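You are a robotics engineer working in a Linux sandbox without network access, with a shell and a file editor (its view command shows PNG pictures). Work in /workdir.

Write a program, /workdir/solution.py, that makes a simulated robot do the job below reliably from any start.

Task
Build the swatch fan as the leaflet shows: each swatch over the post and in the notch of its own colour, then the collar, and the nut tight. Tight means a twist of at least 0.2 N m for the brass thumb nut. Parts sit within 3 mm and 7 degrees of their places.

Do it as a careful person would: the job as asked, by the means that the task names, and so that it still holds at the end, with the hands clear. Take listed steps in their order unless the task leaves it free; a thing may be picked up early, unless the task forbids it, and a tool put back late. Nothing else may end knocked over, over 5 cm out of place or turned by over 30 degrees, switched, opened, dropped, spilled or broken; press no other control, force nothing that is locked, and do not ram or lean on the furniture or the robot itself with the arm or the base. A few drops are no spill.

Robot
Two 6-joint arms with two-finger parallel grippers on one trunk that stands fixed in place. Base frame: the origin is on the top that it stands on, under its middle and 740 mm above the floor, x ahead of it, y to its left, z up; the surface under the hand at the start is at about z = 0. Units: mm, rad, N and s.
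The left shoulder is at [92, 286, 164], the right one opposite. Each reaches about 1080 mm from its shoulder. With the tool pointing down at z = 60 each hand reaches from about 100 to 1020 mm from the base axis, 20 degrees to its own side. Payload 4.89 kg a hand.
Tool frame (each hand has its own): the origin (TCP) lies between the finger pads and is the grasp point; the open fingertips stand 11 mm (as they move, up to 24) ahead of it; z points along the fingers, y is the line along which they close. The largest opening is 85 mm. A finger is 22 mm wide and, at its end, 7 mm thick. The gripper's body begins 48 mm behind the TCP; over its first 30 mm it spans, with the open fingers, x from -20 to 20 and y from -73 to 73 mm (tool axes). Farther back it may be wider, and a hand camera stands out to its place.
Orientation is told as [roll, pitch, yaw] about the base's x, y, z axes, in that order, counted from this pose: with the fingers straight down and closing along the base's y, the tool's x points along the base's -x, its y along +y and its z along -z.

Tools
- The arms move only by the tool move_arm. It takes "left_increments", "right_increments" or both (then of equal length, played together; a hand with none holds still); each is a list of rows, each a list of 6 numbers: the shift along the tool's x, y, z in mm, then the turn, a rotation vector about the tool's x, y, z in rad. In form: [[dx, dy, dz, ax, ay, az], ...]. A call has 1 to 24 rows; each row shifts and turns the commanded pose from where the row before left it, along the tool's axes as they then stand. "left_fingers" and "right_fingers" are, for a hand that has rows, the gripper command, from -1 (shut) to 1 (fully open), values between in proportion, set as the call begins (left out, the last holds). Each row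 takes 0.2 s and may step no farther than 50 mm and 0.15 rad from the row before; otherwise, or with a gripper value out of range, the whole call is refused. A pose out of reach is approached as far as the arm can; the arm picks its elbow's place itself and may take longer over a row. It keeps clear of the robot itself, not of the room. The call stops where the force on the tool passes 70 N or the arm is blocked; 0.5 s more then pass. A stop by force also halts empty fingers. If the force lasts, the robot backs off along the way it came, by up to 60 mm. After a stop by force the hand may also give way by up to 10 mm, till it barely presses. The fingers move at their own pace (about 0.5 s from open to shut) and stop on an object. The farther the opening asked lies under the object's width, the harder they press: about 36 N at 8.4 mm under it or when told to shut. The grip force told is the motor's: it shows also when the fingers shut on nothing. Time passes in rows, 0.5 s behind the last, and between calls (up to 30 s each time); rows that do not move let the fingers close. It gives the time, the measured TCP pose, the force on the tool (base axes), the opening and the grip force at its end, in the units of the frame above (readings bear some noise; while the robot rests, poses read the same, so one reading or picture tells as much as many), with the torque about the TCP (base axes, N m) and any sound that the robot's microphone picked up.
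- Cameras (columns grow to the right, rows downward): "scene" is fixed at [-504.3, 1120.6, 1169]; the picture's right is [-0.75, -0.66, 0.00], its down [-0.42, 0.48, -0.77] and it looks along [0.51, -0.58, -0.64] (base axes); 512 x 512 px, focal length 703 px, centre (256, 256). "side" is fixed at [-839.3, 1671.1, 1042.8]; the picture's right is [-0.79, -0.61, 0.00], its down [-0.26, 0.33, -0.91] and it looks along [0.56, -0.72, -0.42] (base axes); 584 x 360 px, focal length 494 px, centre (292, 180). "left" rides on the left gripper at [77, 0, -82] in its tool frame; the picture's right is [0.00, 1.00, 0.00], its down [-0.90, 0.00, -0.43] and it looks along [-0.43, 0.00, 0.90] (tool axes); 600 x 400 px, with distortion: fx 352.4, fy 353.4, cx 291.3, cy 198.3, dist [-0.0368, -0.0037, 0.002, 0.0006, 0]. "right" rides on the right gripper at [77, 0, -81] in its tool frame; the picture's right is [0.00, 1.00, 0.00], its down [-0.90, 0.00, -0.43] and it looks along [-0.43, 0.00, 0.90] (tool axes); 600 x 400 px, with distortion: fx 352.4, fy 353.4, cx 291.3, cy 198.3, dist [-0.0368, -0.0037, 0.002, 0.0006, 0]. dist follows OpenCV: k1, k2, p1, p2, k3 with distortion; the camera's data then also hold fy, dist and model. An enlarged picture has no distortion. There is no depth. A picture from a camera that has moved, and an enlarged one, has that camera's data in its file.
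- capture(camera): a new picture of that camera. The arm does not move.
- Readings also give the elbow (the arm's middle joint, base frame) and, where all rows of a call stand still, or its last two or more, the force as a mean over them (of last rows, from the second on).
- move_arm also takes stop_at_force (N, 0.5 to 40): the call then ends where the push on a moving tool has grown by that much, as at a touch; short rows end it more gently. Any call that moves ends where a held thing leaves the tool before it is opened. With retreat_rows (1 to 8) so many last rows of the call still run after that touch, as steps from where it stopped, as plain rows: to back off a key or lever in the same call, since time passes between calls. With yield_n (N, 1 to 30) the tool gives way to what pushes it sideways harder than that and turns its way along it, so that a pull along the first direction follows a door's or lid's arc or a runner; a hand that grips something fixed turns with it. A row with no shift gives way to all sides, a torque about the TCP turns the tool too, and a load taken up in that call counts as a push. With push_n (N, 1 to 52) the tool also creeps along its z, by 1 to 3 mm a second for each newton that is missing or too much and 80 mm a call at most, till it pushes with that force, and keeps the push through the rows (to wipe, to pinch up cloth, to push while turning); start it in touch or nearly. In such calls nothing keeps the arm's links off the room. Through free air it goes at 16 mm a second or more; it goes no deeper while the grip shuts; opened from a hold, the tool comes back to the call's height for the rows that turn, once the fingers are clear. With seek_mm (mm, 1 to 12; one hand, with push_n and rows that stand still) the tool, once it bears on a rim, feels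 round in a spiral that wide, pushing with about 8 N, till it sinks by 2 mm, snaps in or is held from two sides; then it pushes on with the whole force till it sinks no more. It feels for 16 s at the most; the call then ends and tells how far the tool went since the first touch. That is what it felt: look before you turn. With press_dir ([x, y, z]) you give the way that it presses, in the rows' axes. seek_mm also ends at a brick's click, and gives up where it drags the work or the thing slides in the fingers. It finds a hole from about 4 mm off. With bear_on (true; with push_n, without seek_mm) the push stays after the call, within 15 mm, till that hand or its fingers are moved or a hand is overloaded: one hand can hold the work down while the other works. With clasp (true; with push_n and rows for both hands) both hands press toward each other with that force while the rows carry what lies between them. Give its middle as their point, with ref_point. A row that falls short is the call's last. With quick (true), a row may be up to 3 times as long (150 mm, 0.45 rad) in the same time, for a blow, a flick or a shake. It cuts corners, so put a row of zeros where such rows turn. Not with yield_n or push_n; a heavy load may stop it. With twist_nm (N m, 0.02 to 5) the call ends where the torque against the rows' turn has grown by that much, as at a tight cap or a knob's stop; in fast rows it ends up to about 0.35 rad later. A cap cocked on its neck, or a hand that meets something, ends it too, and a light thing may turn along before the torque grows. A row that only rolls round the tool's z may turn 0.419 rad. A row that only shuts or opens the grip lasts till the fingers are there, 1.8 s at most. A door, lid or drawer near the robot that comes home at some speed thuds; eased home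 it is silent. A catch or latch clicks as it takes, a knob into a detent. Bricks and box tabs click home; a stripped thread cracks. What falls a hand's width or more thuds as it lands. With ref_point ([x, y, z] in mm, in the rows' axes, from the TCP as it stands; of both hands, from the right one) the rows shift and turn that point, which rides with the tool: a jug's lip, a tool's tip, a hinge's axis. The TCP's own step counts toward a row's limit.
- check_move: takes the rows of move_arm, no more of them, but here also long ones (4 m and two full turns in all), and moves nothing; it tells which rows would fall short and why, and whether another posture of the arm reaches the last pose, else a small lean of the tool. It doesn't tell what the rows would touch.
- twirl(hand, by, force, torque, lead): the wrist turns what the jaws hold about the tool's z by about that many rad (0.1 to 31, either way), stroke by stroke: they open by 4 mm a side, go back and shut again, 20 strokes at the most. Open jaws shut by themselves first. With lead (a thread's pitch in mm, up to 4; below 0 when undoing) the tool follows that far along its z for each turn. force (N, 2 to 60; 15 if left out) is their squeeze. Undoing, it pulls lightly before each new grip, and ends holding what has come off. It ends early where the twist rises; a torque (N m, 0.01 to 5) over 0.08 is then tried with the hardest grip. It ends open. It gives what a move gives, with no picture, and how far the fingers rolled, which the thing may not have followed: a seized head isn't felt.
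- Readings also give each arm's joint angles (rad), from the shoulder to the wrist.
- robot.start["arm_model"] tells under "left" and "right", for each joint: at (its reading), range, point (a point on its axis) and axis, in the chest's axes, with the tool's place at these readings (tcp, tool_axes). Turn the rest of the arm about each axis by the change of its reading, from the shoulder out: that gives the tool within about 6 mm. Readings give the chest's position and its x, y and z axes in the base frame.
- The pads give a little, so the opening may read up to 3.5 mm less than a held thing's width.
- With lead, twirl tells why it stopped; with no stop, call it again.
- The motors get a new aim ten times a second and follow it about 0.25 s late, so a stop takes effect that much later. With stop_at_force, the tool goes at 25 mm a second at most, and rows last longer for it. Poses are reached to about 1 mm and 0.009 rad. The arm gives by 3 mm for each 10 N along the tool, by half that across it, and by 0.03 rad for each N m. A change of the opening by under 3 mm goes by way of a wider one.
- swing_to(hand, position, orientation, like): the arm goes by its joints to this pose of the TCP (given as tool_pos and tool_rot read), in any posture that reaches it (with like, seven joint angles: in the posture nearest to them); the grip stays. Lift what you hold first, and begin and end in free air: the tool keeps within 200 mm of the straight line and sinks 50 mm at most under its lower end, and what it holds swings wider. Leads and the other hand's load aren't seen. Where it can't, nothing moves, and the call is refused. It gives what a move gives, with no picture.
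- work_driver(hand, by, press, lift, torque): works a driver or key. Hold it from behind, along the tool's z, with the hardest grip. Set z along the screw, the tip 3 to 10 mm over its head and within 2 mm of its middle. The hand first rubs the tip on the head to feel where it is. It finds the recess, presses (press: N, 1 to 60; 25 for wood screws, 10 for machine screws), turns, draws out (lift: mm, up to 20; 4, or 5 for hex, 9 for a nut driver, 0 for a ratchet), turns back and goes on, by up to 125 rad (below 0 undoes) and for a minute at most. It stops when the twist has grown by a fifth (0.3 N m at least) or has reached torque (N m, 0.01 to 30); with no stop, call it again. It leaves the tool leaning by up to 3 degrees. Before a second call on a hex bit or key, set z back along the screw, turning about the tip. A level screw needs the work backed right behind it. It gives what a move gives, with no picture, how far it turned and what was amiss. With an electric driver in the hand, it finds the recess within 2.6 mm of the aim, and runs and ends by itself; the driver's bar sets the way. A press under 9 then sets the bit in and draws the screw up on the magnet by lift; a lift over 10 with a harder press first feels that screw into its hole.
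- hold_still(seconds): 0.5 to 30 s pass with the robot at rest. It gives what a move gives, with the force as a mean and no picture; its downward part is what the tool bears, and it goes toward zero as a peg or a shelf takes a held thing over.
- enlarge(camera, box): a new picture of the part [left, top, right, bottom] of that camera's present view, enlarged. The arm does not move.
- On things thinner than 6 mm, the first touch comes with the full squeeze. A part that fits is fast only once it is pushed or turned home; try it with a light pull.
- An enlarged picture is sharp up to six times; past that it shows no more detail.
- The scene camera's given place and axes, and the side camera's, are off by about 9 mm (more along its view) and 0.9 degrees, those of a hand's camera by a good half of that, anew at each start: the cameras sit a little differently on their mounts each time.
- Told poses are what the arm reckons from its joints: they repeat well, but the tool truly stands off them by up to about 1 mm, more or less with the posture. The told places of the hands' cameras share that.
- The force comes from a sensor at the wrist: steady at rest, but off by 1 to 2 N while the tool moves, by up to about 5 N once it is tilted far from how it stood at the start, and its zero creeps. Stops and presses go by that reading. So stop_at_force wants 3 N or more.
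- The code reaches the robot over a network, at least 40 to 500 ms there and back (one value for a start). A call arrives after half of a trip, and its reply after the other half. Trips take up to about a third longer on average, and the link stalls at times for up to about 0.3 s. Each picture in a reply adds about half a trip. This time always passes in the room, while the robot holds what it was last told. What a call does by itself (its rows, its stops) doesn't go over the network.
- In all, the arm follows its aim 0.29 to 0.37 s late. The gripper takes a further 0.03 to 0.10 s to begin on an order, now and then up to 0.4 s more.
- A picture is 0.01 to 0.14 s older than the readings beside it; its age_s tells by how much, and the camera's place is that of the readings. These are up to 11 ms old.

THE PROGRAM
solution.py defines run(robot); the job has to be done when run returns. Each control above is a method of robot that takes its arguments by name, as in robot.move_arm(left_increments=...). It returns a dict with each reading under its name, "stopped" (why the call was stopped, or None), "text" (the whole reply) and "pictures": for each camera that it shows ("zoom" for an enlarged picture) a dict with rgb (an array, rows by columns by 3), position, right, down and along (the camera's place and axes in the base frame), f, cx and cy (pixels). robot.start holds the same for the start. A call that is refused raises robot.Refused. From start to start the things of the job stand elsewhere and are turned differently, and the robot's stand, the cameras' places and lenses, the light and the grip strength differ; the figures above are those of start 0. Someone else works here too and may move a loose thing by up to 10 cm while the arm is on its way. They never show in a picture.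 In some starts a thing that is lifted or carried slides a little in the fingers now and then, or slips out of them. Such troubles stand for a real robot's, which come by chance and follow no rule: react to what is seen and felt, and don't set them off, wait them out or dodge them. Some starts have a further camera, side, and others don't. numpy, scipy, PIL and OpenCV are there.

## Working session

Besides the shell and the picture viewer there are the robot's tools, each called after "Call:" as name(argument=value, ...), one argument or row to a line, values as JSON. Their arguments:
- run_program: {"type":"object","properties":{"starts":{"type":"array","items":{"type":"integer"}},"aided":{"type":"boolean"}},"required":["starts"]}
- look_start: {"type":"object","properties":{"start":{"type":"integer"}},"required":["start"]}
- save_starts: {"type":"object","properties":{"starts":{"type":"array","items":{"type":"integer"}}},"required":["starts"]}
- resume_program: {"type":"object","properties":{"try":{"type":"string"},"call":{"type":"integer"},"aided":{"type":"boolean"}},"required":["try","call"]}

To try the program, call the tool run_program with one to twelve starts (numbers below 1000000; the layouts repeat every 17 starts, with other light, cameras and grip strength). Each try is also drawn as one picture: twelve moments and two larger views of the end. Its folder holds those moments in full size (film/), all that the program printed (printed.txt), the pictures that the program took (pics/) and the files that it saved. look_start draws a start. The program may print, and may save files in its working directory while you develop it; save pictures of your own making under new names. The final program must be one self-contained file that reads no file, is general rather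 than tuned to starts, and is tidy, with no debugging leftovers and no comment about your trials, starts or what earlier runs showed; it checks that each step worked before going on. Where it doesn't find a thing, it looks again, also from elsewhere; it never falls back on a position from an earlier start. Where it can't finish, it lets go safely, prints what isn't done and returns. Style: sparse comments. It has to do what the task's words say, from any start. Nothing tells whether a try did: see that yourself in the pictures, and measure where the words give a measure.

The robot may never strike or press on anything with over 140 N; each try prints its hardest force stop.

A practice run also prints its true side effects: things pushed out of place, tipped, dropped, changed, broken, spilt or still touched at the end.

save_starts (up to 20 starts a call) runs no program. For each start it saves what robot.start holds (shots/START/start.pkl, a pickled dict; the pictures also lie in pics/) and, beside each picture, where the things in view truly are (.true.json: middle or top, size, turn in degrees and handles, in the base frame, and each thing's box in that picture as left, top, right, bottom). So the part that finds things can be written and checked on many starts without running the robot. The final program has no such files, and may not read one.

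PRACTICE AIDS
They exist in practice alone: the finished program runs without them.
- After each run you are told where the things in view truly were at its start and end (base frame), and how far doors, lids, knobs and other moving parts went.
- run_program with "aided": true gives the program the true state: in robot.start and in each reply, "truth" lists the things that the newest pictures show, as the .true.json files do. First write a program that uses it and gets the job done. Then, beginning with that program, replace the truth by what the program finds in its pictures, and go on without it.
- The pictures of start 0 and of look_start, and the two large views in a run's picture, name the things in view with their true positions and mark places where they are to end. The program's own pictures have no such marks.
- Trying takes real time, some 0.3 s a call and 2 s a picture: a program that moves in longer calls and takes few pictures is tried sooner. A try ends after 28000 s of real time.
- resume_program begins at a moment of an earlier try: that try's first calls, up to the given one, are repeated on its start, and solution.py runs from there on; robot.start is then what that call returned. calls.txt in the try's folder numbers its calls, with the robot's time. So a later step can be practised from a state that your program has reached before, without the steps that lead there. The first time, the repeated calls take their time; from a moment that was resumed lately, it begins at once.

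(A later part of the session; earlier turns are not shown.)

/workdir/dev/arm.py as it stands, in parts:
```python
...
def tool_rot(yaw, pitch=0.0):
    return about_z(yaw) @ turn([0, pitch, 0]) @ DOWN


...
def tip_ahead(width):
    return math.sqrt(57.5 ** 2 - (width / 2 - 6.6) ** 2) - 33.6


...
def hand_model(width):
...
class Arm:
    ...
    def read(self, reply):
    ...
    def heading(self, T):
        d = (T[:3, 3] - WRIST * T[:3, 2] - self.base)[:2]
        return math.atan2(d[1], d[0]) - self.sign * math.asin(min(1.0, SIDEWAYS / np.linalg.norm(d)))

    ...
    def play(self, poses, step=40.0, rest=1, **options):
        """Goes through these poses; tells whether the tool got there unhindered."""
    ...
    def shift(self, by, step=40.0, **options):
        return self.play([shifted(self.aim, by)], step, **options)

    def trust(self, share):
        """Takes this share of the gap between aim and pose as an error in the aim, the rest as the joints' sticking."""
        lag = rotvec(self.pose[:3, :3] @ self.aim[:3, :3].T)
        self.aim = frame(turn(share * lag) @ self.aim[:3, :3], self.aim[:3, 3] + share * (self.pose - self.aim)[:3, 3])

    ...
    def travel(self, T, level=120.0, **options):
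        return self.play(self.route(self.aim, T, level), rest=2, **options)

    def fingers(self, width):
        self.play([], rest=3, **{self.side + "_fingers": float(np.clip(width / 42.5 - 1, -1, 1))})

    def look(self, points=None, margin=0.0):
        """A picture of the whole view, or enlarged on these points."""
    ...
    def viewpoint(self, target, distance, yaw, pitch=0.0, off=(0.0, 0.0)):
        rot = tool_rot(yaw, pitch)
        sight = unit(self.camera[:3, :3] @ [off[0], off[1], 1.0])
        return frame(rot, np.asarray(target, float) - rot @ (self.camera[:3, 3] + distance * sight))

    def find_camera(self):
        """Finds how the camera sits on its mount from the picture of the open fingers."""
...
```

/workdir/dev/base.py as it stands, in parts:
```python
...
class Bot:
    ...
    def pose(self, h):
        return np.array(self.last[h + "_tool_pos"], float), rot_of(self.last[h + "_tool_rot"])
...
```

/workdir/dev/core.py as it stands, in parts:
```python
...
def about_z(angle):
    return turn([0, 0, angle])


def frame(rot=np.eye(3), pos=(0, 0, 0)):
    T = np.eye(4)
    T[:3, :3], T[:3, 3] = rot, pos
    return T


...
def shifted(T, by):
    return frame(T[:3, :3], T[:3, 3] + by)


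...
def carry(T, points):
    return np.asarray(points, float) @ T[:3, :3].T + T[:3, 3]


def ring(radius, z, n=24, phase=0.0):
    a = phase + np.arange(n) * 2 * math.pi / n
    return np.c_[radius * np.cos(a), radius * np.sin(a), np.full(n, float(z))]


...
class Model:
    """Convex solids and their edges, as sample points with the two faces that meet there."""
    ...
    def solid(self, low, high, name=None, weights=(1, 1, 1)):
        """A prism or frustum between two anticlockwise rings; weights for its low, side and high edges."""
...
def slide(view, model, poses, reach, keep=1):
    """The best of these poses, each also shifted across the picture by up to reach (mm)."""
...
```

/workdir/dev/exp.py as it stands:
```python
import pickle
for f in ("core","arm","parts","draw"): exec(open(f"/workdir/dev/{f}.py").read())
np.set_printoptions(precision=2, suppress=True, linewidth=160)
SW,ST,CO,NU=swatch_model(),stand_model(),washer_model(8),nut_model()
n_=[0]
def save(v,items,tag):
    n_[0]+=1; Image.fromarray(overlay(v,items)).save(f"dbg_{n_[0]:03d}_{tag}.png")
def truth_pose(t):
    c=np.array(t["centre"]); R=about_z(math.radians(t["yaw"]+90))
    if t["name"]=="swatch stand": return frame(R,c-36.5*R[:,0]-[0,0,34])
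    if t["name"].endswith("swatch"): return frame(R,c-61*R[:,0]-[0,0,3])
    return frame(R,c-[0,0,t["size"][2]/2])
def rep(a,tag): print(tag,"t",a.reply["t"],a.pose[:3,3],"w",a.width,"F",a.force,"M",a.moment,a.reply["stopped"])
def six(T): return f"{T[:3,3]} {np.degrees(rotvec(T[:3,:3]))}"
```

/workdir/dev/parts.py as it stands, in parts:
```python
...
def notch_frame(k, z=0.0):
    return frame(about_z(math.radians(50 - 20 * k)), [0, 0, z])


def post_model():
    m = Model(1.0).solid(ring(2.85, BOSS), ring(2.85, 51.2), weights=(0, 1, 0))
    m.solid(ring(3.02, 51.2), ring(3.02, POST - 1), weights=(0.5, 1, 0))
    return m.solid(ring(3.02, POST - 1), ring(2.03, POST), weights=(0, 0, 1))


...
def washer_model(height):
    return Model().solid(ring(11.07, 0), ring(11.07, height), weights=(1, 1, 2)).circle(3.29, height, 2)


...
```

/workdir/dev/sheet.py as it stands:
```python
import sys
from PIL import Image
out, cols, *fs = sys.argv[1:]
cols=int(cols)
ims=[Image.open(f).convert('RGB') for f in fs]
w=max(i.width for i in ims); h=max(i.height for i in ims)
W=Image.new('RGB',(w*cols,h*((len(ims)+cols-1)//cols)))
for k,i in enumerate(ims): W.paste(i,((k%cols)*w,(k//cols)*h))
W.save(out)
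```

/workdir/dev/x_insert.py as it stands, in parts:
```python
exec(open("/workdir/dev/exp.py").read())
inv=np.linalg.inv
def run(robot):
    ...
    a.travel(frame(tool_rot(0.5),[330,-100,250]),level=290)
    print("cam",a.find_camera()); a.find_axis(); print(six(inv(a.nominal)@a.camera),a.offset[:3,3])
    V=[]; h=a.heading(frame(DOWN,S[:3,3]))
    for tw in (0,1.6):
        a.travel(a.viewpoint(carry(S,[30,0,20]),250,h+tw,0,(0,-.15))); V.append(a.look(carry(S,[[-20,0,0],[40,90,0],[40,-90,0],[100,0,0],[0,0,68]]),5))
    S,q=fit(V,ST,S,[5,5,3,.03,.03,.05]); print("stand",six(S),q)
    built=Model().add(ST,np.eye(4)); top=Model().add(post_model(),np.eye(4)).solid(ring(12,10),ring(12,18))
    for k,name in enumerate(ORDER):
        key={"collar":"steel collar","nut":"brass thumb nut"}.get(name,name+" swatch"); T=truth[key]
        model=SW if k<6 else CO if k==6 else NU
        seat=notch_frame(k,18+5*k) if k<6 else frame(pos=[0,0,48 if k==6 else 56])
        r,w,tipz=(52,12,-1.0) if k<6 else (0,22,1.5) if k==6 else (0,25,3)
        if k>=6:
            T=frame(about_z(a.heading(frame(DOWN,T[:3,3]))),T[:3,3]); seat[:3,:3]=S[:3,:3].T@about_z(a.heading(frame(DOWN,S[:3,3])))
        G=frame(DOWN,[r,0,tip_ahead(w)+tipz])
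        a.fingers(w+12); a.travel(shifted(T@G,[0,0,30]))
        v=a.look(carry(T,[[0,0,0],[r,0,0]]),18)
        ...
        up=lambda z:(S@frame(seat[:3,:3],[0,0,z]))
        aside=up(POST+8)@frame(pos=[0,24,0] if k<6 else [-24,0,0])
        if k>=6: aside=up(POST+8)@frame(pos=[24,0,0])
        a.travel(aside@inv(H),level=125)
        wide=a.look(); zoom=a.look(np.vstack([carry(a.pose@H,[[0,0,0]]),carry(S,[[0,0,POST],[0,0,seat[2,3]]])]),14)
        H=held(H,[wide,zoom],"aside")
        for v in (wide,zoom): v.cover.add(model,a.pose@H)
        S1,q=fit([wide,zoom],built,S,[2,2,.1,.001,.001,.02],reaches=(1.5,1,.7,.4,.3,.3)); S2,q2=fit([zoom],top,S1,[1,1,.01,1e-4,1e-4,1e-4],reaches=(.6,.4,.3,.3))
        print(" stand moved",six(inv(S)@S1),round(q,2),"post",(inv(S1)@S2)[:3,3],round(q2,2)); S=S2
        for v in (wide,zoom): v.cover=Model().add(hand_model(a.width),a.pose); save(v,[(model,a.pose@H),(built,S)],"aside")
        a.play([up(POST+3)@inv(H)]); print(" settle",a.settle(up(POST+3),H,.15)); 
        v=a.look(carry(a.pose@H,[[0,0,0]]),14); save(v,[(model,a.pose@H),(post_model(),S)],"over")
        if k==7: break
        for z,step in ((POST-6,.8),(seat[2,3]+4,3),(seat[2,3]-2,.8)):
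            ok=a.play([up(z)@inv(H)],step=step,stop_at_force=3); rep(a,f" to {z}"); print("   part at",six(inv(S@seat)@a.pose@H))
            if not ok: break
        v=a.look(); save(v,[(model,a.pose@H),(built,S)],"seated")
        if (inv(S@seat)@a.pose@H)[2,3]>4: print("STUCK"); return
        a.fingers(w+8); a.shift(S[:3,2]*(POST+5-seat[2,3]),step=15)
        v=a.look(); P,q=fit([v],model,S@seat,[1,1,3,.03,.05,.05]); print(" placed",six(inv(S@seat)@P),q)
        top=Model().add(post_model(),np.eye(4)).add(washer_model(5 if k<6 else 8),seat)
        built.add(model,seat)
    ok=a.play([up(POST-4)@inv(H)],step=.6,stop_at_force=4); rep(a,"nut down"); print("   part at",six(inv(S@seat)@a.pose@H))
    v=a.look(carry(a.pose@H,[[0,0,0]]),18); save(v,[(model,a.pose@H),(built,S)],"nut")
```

```bash
cd /workdir; cat runs/014_start8/printed.txt
```

```text
cam 0.9952095374136769
stand [378.66  18.01   5.9 ] [ -0.09  -0.17 -90.45] 0.3656280720709796
===== [ 323.88 -264.4    15.94] [-0.01 -0.07 -2.31] 0.7410648360834844
down t 24.4 [ 353.34 -265.47   39.07] w 23.6 F [ 0.2 -0.3  0.3] M [0.06 0.02 0.  ] None
shut t 25.9 [ 353.34 -265.47   38.97] w 12.1 F [ 1.1 -0.4  0. ] M [ 0.07  0.16 -0.01] None
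19.3
 held lift [ 0.07 -0.17 -0.08] [-0.05 -0.15  0.14] 0.9 12.1
#### offset 0.8 0 w
 held aside [-0.27 -0.17  0.68] [-0.03  0.32  0.2 ] 0.81 12.1
 post [-0.07 -0.88  0.  ] 0.42
    tip [ 0.16  0.2  63.12] F [ 0.51  0.17 -0.2 ] 
    55 [ 0.05  0.   54.82] F [ 0.07 -0.08  0.2 ] 
    step [ 0.03  0.02 45.92] F [ 0.63  0.8  -0.2 ] 
#### offset 0 0.8 w
 held aside [-0.31 -0.16  0.74] [-0.02  0.39  0.25] 0.84 12.1
 post [0.07 0.04 0.  ] 0.53
    tip [ 0.12  0.56 64.34] F [ 0.67 -0.48  0.1 ] 
    55 [-0.05  0.48 55.24] F [ 0.17 -1.43  0.3 ] 
    step [-0.12  0.36 51.61] F [0.58 0.09 1.1 ] stopped in row 8 (ri
    wiggle [ 0.16 -0.44 50.51] F [ 0.13 -0.15  0.3 ] 
    step [ 0.3  -0.45 47.31] F [ 0.12  0.63 -0.1 ] 
#### offset -0.8 0 w
 held aside [-0.3  -0.16  0.72] [-0.04  0.42  0.32] 0.84 12.1
 post [ 0.11 -0.09  0.  ] 0.42
    tip [ 0.17  0.16 64.31] F [ 0.48 -0.25 -0.  ] 
    55 [-0.57  0.09 55.31] F [ 0.73  0.23 -0.2 ] 
    step [-0.55  0.37 52.51] F [ 0.99 -0.08  0.7 ] stopped in row 7 (ri
    wiggle [ 0.44 -0.48 51.61] F [-0.2   0.09  0.6 ] 
    step [ 0.37 -0.4  47.31] F [0.61 0.52 0.5 ] 
#### offset 0 -0.8 w
 held aside [-0.3  -0.15  0.74] [-0.05  0.42  0.36] 0.83 12.1
 post [-0.06  0.07  0.  ] 0.42
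    tip [-0.19 -0.06 63.9 ] F [-0.01 -0.14  0.4 ] 
    55 [-0.26 -0.56 54.8 ] F [-0.18  0.37 -0.2 ] 
    step [-0.11 -0.42 51.4 ] F [ 0.28 -0.02 -0.  ] stopped in row 9 (ri
    wiggle [-0.03  0.66 50.  ] F [ 0.55 -1.11 -0.2 ] 
    step [ 0.03  0.59 47.3 ] F [-0.14  0.01  0.8 ] 
#### offset 0.6 0.6 w
 held aside [-0.33 -0.17  1.36] [-0.23  2.2   0.42] 0.81 12.1
 post [-0.03 -0.07  0.  ] 0.4
    tip [ 0.21  0.29 64.41] F [ 0.53 -0.47  0.3 ] 
    55 [ 0.68  0.33 54.51] F [0.09 0.21 0.1 ] 
    step [ 0.49  0.71 52.21] F [ 0.98 -0.22  1.4 ] stopped in row 8 (ri
    wiggle [-0.3   0.53 51.01] F [ 0.28 -0.94 -0.1 ] 
    step [ 0.39  0.58 46.91] F [ 0.12 -0.29  0.2 ] 
#### offset -0.6 0.6 w
 held aside [-0.37 -0.18  1.47] [-0.31  2.51  0.44] 0.83 12.1
 post [0.09 0.3  0.  ] 0.49
    tip [ 0.02  0.05 68.  ] F [ 0.3  -0.66 -0.2 ] stopped in row 9 (ri
    wiggle [-0.   -0.46 67.27] F [ 0.41 -0.17 -0.1 ] 
    step [ 0.41 -0.19 54.87] F [-0.66 -0.3  -0.4 ] stopped in row 21 (r
    wiggle [-0.66  0.16 67.77] F [ 0.02 -0.64 -0.7 ] 
    step [ 0.12 -0.02 47.77] F [ 0.43 -0.82  1.1 ] 
#### offset 0.8 0 s
 held aside [-0.37 -0.18  1.45] [-0.35  2.51  0.43] 0.82 12.1
 post [ 0.07 -0.02  0.  ] 0.39
    tip [ 0.23  0.28 64.46] F [-0.   0.  -0.2] 
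    55 [ 0.57  0.3  59.46] F [ 0.23  0.19 -0.1 ] stopped in row 5 (ri
    step [ 0.64  0.25 59.36] F [-0.36 -0.04 -0.3 ] stopped in row 3 (ri
    seek [ 0.38  0.17 19.24] F [-0.3  -0.26  0.7 ] stopped in row 2 (right hand): it sank and bears again, or is held from two sides; the commanded pose is now the measured one
1.571, -4.363]
the right tool went since the first touch: [0.1, -0.2, -33.3]
chest position: [0.2, 0.0, 164.0]
chest axes: [[1.0, 0.0, 0.0], [0.0, 1.0, 0.0], [0.0, 0.0, 1.0]]
stopped in row 2 (right hand): it sank and bears again, or is held from two sides; the commanded pose is now the measured one
#### offset 0 0.8 s
 held aside [3.74 4.45 3.23] [-0.49  3.28  0.13] 0.14 0.0
 post [0.15 0.28 0.  ] 0.5
    tip [ 0.21 -0.03 64.59] F [ 0.12 -0.29  0.6 ] 
    55 [ 0.02  0.64 55.29] F [ 0.29  0.12 -0.5 ] 
    step [ 0.63  0.53 46.49] F [ 0.49 -0.11  0.6 ] 
#### offset -0.8 0 s
 held aside [6.32 8.63 3.44] [-0.34  2.42 -0.25] 0.19 0.0
 post [-0.32  0.16  0.  ] 0.45
    tip [ 1.2   0.59 64.17] F [0.08 0.06 0.4 ] 
    55 [ 0.25  0.61 54.58] F [-0.05  0.22  1.  ] 
    step [ 0.27  0.26 46.27] F [0.23 0.19 1.  ] 
#### offset 1.8 0 s
 held aside [ 7.88 11.11  4.45] [-0.05  3.09 -0.37] 0.16 0.0
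 post [ 0.22 -0.1   0.  ] 0.42
    tip [ 2.51  0.07 64.35] F [0.44 0.11 0.9 ] 
    55 [ 2.69 -0.   55.24] F [ 0.61 -0.4   0.4 ] 
    step [ 3.49 -0.34 46.84] F [ 0.38  0.32 -0.  ] 
```

```bash
cd /workdir
cat > solution.py <<'E'
exec(open("/workdir/dev/exp.py").read())
inv=np.linalg.inv
def run(robot):
    truth={t["name"]:truth_pose(t) for t in robot.start["truth"]}
    arms={s:Arm(robot,s) for s in ("left","right")}
    a,o=arms["right"],arms["left"]
    o.travel(frame(tool_rot(0.5),[400,600,220]),level=290)
    S=truth["swatch stand"]
    a.travel(frame(tool_rot(0.5),[330,-100,250]),level=290)
    print("cam",a.find_camera())
    V=[]; h=a.heading(frame(DOWN,S[:3,3]))
    for tw in (0,1.6):
        a.travel(a.viewpoint(carry(S,[30,0,20]),250,h+tw,0,(0,-.15))); V.append(a.look(carry(S,[[-20,0,0],[40,90,0],[40,-90,0],[100,0,0],[0,0,68]]),5))
    S,q=fit(V,ST,S,[5,5,3,.03,.03,.05]); print("stand",six(S),q)
    built=Model().add(ST,np.eye(4)); top=Model().add(post_model(),np.eye(4)).solid(ring(12,10),ring(12,18))
    for k,name in enumerate(ORDER):
        key={"collar":"steel collar","nut":"brass thumb nut"}.get(name,name+" swatch"); T=truth[key]
        model=SW if k<6 else CO if k==6 else NU
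        seat=notch_frame(k,18+5*k) if k<6 else frame(pos=[0,0,48 if k==6 else 56])
        r,w,tipz=(30,12,-1.0) if k<6 else (0,22,1.5) if k==6 else (0,25,3)
        if k>=6:
            T=frame(about_z(a.heading(frame(DOWN,T[:3,3]))),T[:3,3]); seat[:3,:3]=S[:3,:3].T@about_z(a.heading(frame(DOWN,S[:3,3])))
        G=frame(DOWN,[r,0,tip_ahead(w)+tipz])
        a.fingers(w+12); a.travel(shifted(T@G,[0,0,30]))
        v=a.look(carry(T,[[0,0,0],[r*1.7,0,0]]),18); a.trust(.7)
        c=slide(v,model,[T@frame(about_z(y)) for y in ((0,) if k<7 else np.radians([-15,-10,-5,0,5,10]))],10)[0]
        T,q=fit([v],model,c,[5,5,2,.01,.01,.05 if k!=6 else 1e-4]); print("=====",name,six(T),q); save(v,[(model,T)],"pick")
        T=frame(about_z(math.atan2(T[1,0],T[0,0])),T[:3,3])
        a.play([shifted(T@G,[0,0,8])])
        ok=a.play([T@G],step=2,stop_at_force=4); a.fingers(0); rep(a,"shut")
        H0=inv(a.pose)@T
        def held(H,views,tag):
            v=views[-1]; P,q=fit(views,model,slide(v,model,[a.pose@H],4)[0],[3,.5,1.5,.02,.05,.02 if k!=6 else 1e-4],reaches=(1.5,1,.7,.4,.3,.3),pivot=(r,0,2)); H=inv(a.pose)@P
            print(" held",tag,six(inv(H0)@H),round(q,2),a.width); return H
        a.shift([0,0,30],step=15); H=H0
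        up=lambda z,dx=0,dy=0:(S@frame(seat[:3,:3],[0,0,z])@frame(pos=[dx,dy,0]))
        a.travel(up(POST+8,24,0)@inv(H),level=125)
        wide=a.look(); zoom=a.look(np.vstack([carry(a.pose@H,[[0,0,0]]),carry(S,[[0,0,POST],[0,0,seat[2,3]]])]),14); a.trust(.5)
        H=held(H,[wide,zoom],"aside")
        for v in (wide,zoom): v.cover.add(model,a.pose@H)
        S1,q=fit([wide,zoom],built,S,[2,2,.1,.001,.001,.02],reaches=(1.5,1,.7,.4,.3,.3)); S2,q2=fit([zoom],top,S1,[1,1,.01,1e-4,1e-4,1e-4],reaches=(.6,.4,.3,.3))
        print(" stand moved",six(inv(S)@S1),round(q,2),"post",(inv(S1)@S2)[:3,3],round(q2,2)); S=S2
        for v in (wide,zoom): v.cover=Model().add(hand_model(a.width),a.pose); save(v,[(model,a.pose@H),(built,S)],"aside")
        at=lambda:(inv(up(0))@a.pose@H)[:3,3]
        say=lambda t:print("   ",t,at(),"F",(S@seat)[:3,:3].T@a.force,(a.reply["stopped"] or "")[:20])
        a.play([up(POST+4)@inv(H)]); say("over")
        if k==7: break
        z0=seat[2,3]; ang=None
        for i in range(14):
            z=at()[2]; goal,step=(47,.8) if z>49 and z0<47 else (z0+4,2) if z>z0+6 else (z0-2,.7)
            ok=a.play([up(goal)@inv(H)],step=step,stop_at_force=4); say(f"to {goal}")
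            p=at()
            if p[2]<z0+1.8: break
            if not ok:
                ang=math.atan2(-p[1],-p[0]) if ang is None or p[2]<z-2 else ang+2.1
                a.play([up(p[2]-.8,math.cos(ang),math.sin(ang))@inv(H),up(p[2]-.8)@inv(H)],step=.4); say("wiggle")
        else: print("STUCK"); return
        v=a.look(); save(v,[(model,a.pose@H),(built,S)],"seated")
        a.fingers(w+8); a.shift(S[:3,2]*(POST+5-seat[2,3]),step=15)
        v=a.look(); P,q=fit([v],model,S@seat,[1,1,3,.03,.05,.05]); print(" placed",six(inv(S@seat)@P),q)
        top=Model().add(post_model(),np.eye(4)).add(washer_model(5 if k<6 else 8),seat)
        built.add(model,seat)
    pickle.dump((S,H,a.camera,a.aim,a.bias),open("state.pkl","wb"))
    ok=a.play([up(POST-6)@inv(H)],step=.6,stop_at_force=4); say("nut down")
    v=a.look(carry(a.pose@H,[[0,0,0]]),18); save(v,[(model,a.pose@H),(built,S)],"nut")
E
```

```text
(no output)
```

Call:
run_program(
  starts=[11],
  aided=true,
)

```text
start 11: the program ran to its end; ended at 85 s after 49 calls; force stops 0; side effects: fan red is still touched; picture: runs/015_start11/film.png
truly, at the start (base frame, mm): swatch stand middle [267.0, -37.0, 40.0], turned -180.0 degrees; red swatch middle [374.0, -277.0, 18.0], turned -90.0 degrees; orange swatch middle [372.0, 163.0, 18.0], turned -90.0 degrees; yellow swatch middle [375.0, -397.0, 18.0], turned -90.0 degrees; green swatch middle [372.0, 223.0, 18.0], turned -90.0 degrees; blue swatch middle [375.0, -337.0, 18.0], turned -90.0 degrees; purple swatch middle [373.0, 103.0, 18.0], turned -90.0 degrees; steel collar middle [450.0, -55.0, 10.0], turned 180.0 degrees; brass thumb nut middle [460.0, -211.0, 13.0], turned -106.0 degrees; swatch fan leaflet middle [624.0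, -97.0, 133.0], turned -85.0 degrees; grey work board middle [342.0, -87.0, 8.0], turned -90.0 degrees
truly, at the end (base frame, mm): swatch stand middle [267.0, -37.0, 40.0], turned -180.0 degrees; red swatch middle [315.0, -39.0, 44.0], turned -130.0 degrees; orange swatch middle [372.0, 163.0, 18.0], turned -90.0 degrees; yellow swatch middle [375.0, -397.0, 18.0], turned -90.0 degrees; green swatch middle [372.0, 223.0, 18.0], turned -90.0 degrees; blue swatch middle [375.0, -337.0, 18.0], turned -90.0 degrees; purple swatch middle [373.0, 103.0, 18.0], turned -90.0 degrees; steel collar middle [450.0, -55.0, 10.0], turned 180.0 degrees; brass thumb nut middle [460.0, -211.0, 13.0], turned -106.0 degrees; grey work board middle [342.0, -87.0, 8.0], turned -90.0 degrees; folded purple t-shirt middle [272.0, 708.0, 29.0], turned -89.0 degrees; folded purple t-shirt middle [279.0, 711.0, 9.0], turned -91.0 degrees; swatch fan leaflet middle [624.0, -97.0, 133.0], turned -85.0 degrees
cam 0.9820343697980299
stand [266.58  -0.35   6.29] [  0.16   0.08 -89.72] 0.36935439799069436
===== red [ 312.88 -276.95   16.01] [ 0.03 -0.1   0.19] 0.7563082273673574
shut t 26.9 [ 342.71 -276.87   38.81] w 11.9 F [ 0.4 -0.5  0.1] M [0.07 0.03 0.02] None
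 held aside [-0.27  0.09  0.77] [ 0.07  0.63 -0.13] 0.76 11.9
 stand moved [-0.29  0.33  0.04] [ 0.   -0.02 -0.31] 0.51 post [-0.04 -0.07  0.  ] 0.56
    over [ 0.11  0.4  71.62] F [ 0.36  0.04 -0.1 ] 
    to 47 [ 0.11  0.4  71.62] F [0.29 0.12 0.1 ] stopped in row 2 (ri
    wiggle [ 0.25  0.38 70.42] F [ 0.27 -0.17  0.1 ] 
    to 47 [ 0.43  0.78 64.12] F [ 0.2  -0.09  0.7 ] stopped in row 12 (r
    wiggle [ 0.55  0.44 64.02] F [ 1.14 -1.51  3.  ] 
    to 47 [ 0.48  0.56 64.02] F [ 0.2  -0.09  0.7 ] stopped in row 4 (ri
    wiggle [ 0.89  0.63 63.76] F [1.5  0.09 1.3 ] 
    to 47 [ 0.84  0.6  63.82] F [ 0.14 -0.01  0.7 ] stopped in row 3 (ri
    wiggle [ 0.67  1.11 63.82] F [ 0.46 -1.17  2.9 ] 
    to 47 [ 0.8   0.96 63.82] F [0.16 0.27 0.6 ] stopped in row 4 (ri
    wiggle [ 1.14 -0.07 63.62] F [-0.09 -0.2   1.5 ] 
    to 47 [ 1.22 -0.   63.52] F [0.16 0.27 0.6 ] stopped in row 3 (ri
    wiggle [ 1.22 -0.   63.52] F [ 0.23 -0.58  2.8 ] 
    to 47 [ 1.15  0.08 63.52] F [0.29 0.12 0.6 ] stopped in row 3 (ri
    wiggle [ 0.43  0.78 63.92] F [ 0.44 -0.67  3.2 ] 
    to 47 [ 0.56  0.62 63.92] F [ 0.33 -0.24  0.5 ] stopped in row 3 (ri
    wiggle [ 0.69  0.43 63.52] F [ 0.89 -1.99  3.11] 
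    to 47 [ 0.75  0.39 63.52] F [ 0.46 -0.39  0.7 ] stopped in row 4 (ri
    wiggle [ 1.16  0.46 63.26] F [2.2  0.02 0.9 ] 
    to 47 [ 1.05  0.54 63.32] F [0.5  0.03 0.6 ] stopped in row 3 (ri
    wiggle [ 1.75  0.53 63.22] F [0.47 1.31 2.7 ] 
    to 47 [ 1.68  0.36 63.22] F [ 0.42 -0.03  1.  ] stopped in row 3 (ri
    wiggle [ 1.15  0.05 63.32] F [0.57 0.1  3.2 ] 
    to 47 [ 1.18  0.33 63.32] F [0.59 0.23 0.5 ] stopped in row 3 (ri
    wiggle [ 1.25  0.4  63.32] F [ 0.03 -0.49  2.3 ] 
    to 47 [ 1.33  0.46 63.32] F [ 0.19 -0.23  0.6 ] stopped in row 4 (ri
    wiggle [ 1.2   0.62 63.32] F [ 0.27 -0.94  2.5 ] 
    to 47 [ 1.21  0.76 63.32] F [ 0.35 -0.1   0.6 ] stopped in row 4 (ri
    wiggle [ 1.41  0.51 63.22] F [ 0.53 -1.25  2.8 ] 
STUCK
```

```bash
cd /workdir; cat runs/015_start11/printed.txt; tail -5 runs/015_start11/calls.txt
```

```text
cam 0.9820343697980299
stand [266.58  -0.35   6.29] [  0.16   0.08 -89.72] 0.36935439799069436
===== red [ 312.88 -276.95   16.01] [ 0.03 -0.1   0.19] 0.7563082273673574
shut t 26.9 [ 342.71 -276.87   38.81] w 11.9 F [ 0.4 -0.5  0.1] M [0.07 0.03 0.02] None
 held aside [-0.27  0.09  0.77] [ 0.07  0.63 -0.13] 0.76 11.9
 stand moved [-0.29  0.33  0.04] [ 0.   -0.02 -0.31] 0.51 post [-0.04 -0.07  0.  ] 0.56
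    over [ 0.11  0.4  71.62] F [ 0.36  0.04 -0.1 ] 
    to 47 [ 0.11  0.4  71.62] F [0.29 0.12 0.1 ] stopped in row 2 (ri
    wiggle [ 0.25  0.38 70.42] F [ 0.27 -0.17  0.1 ] 
    to 47 [ 0.43  0.78 64.12] F [ 0.2  -0.09  0.7 ] stopped in row 12 (r
    wiggle [ 0.55  0.44 64.02] F [ 1.14 -1.51  3.  ] 
    to 47 [ 0.48  0.56 64.02] F [ 0.2  -0.09  0.7 ] stopped in row 4 (ri
    wiggle [ 0.89  0.63 63.76] F [1.5  0.09 1.3 ] 
    to 47 [ 0.84  0.6  63.82] F [ 0.14 -0.01  0.7 ] stopped in row 3 (ri
    wiggle [ 0.67  1.11 63.82] F [ 0.46 -1.17  2.9 ] 
    to 47 [ 0.8   0.96 63.82] F [0.16 0.27 0.6 ] stopped in row 4 (ri
    wiggle [ 1.14 -0.07 63.62] F [-0.09 -0.2   1.5 ] 
    to 47 [ 1.22 -0.   63.52] F [0.16 0.27 0.6 ] stopped in row 3 (ri
    wiggle [ 1.22 -0.   63.52] F [ 0.23 -0.58  2.8 ] 
    to 47 [ 1.15  0.08 63.52] F [0.29 0.12 0.6 ] stopped in row 3 (ri
    wiggle [ 0.43  0.78 63.92] F [ 0.44 -0.67  3.2 ] 
    to 47 [ 0.56  0.62 63.92] F [ 0.33 -0.24  0.5 ] stopped in row 3 (ri
    wiggle [ 0.69  0.43 63.52] F [ 0.89 -1.99  3.11] 
    to 47 [ 0.75  0.39 63.52] F [ 0.46 -0.39  0.7 ] stopped in row 4 (ri
    wiggle [ 1.16  0.46 63.26] F [2.2  0.02 0.9 ] 
    to 47 [ 1.05  0.54 63.32] F [0.5  0.03 0.6 ] stopped in row 3 (ri
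    wiggle [ 1.75  0.53 63.22] F [0.47 1.31 2.7 ] 
    to 47 [ 1.68  0.36 63.22] F [ 0.42 -0.03  1.  ] stopped in row 3 (ri
    wiggle [ 1.15  0.05 63.32] F [0.57 0.1  3.2 ] 
    to 47 [ 1.18  0.33 63.32] F [0.59 0.23 0.5 ] stopped in row 3 (ri
    wiggle [ 1.25  0.4  63.32] F [ 0.03 -0.49  2.3 ] 
    to 47 [ 1.33  0.46 63.32] F [ 0.19 -0.23  0.6 ] stopped in row 4 (ri
    wiggle [ 1.2   0.62 63.32] F [ 0.27 -0.94  2.5 ] 
    to 47 [ 1.21  0.76 63.32] F [ 0.35 -0.1   0.6 ] stopped in row 4 (ri
    wiggle [ 1.41  0.51 63.22] F [ 0.53 -1.25  2.8 ] 
STUCK
45 77.4 s move_arm
46 78.8 s move_arm
47 81.0 s move_arm
48 82.5 s move_arm
49 84.8 s move_arm
```

```bash
cd /workdir; ls runs/015_start11 runs/015_start11/film; python3 dev/sheet.py /tmp/a.png 2 runs/015_start11/dbg*aside*
```

```text
runs/015_start11:
calls.txt
dbg_001_pick.png
dbg_002_aside.png
dbg_003_aside.png
film
film.png
pics
printed.txt
solution.py

runs/015_start11/film:
00_0s.png
01_7s.png
02_14s.png
03_27s.png
04_33s.png
05_39s.png
06_45s.png
07_53s.png
08_60s.png
09_74s.png
10_81s.png
11_85s.png
```

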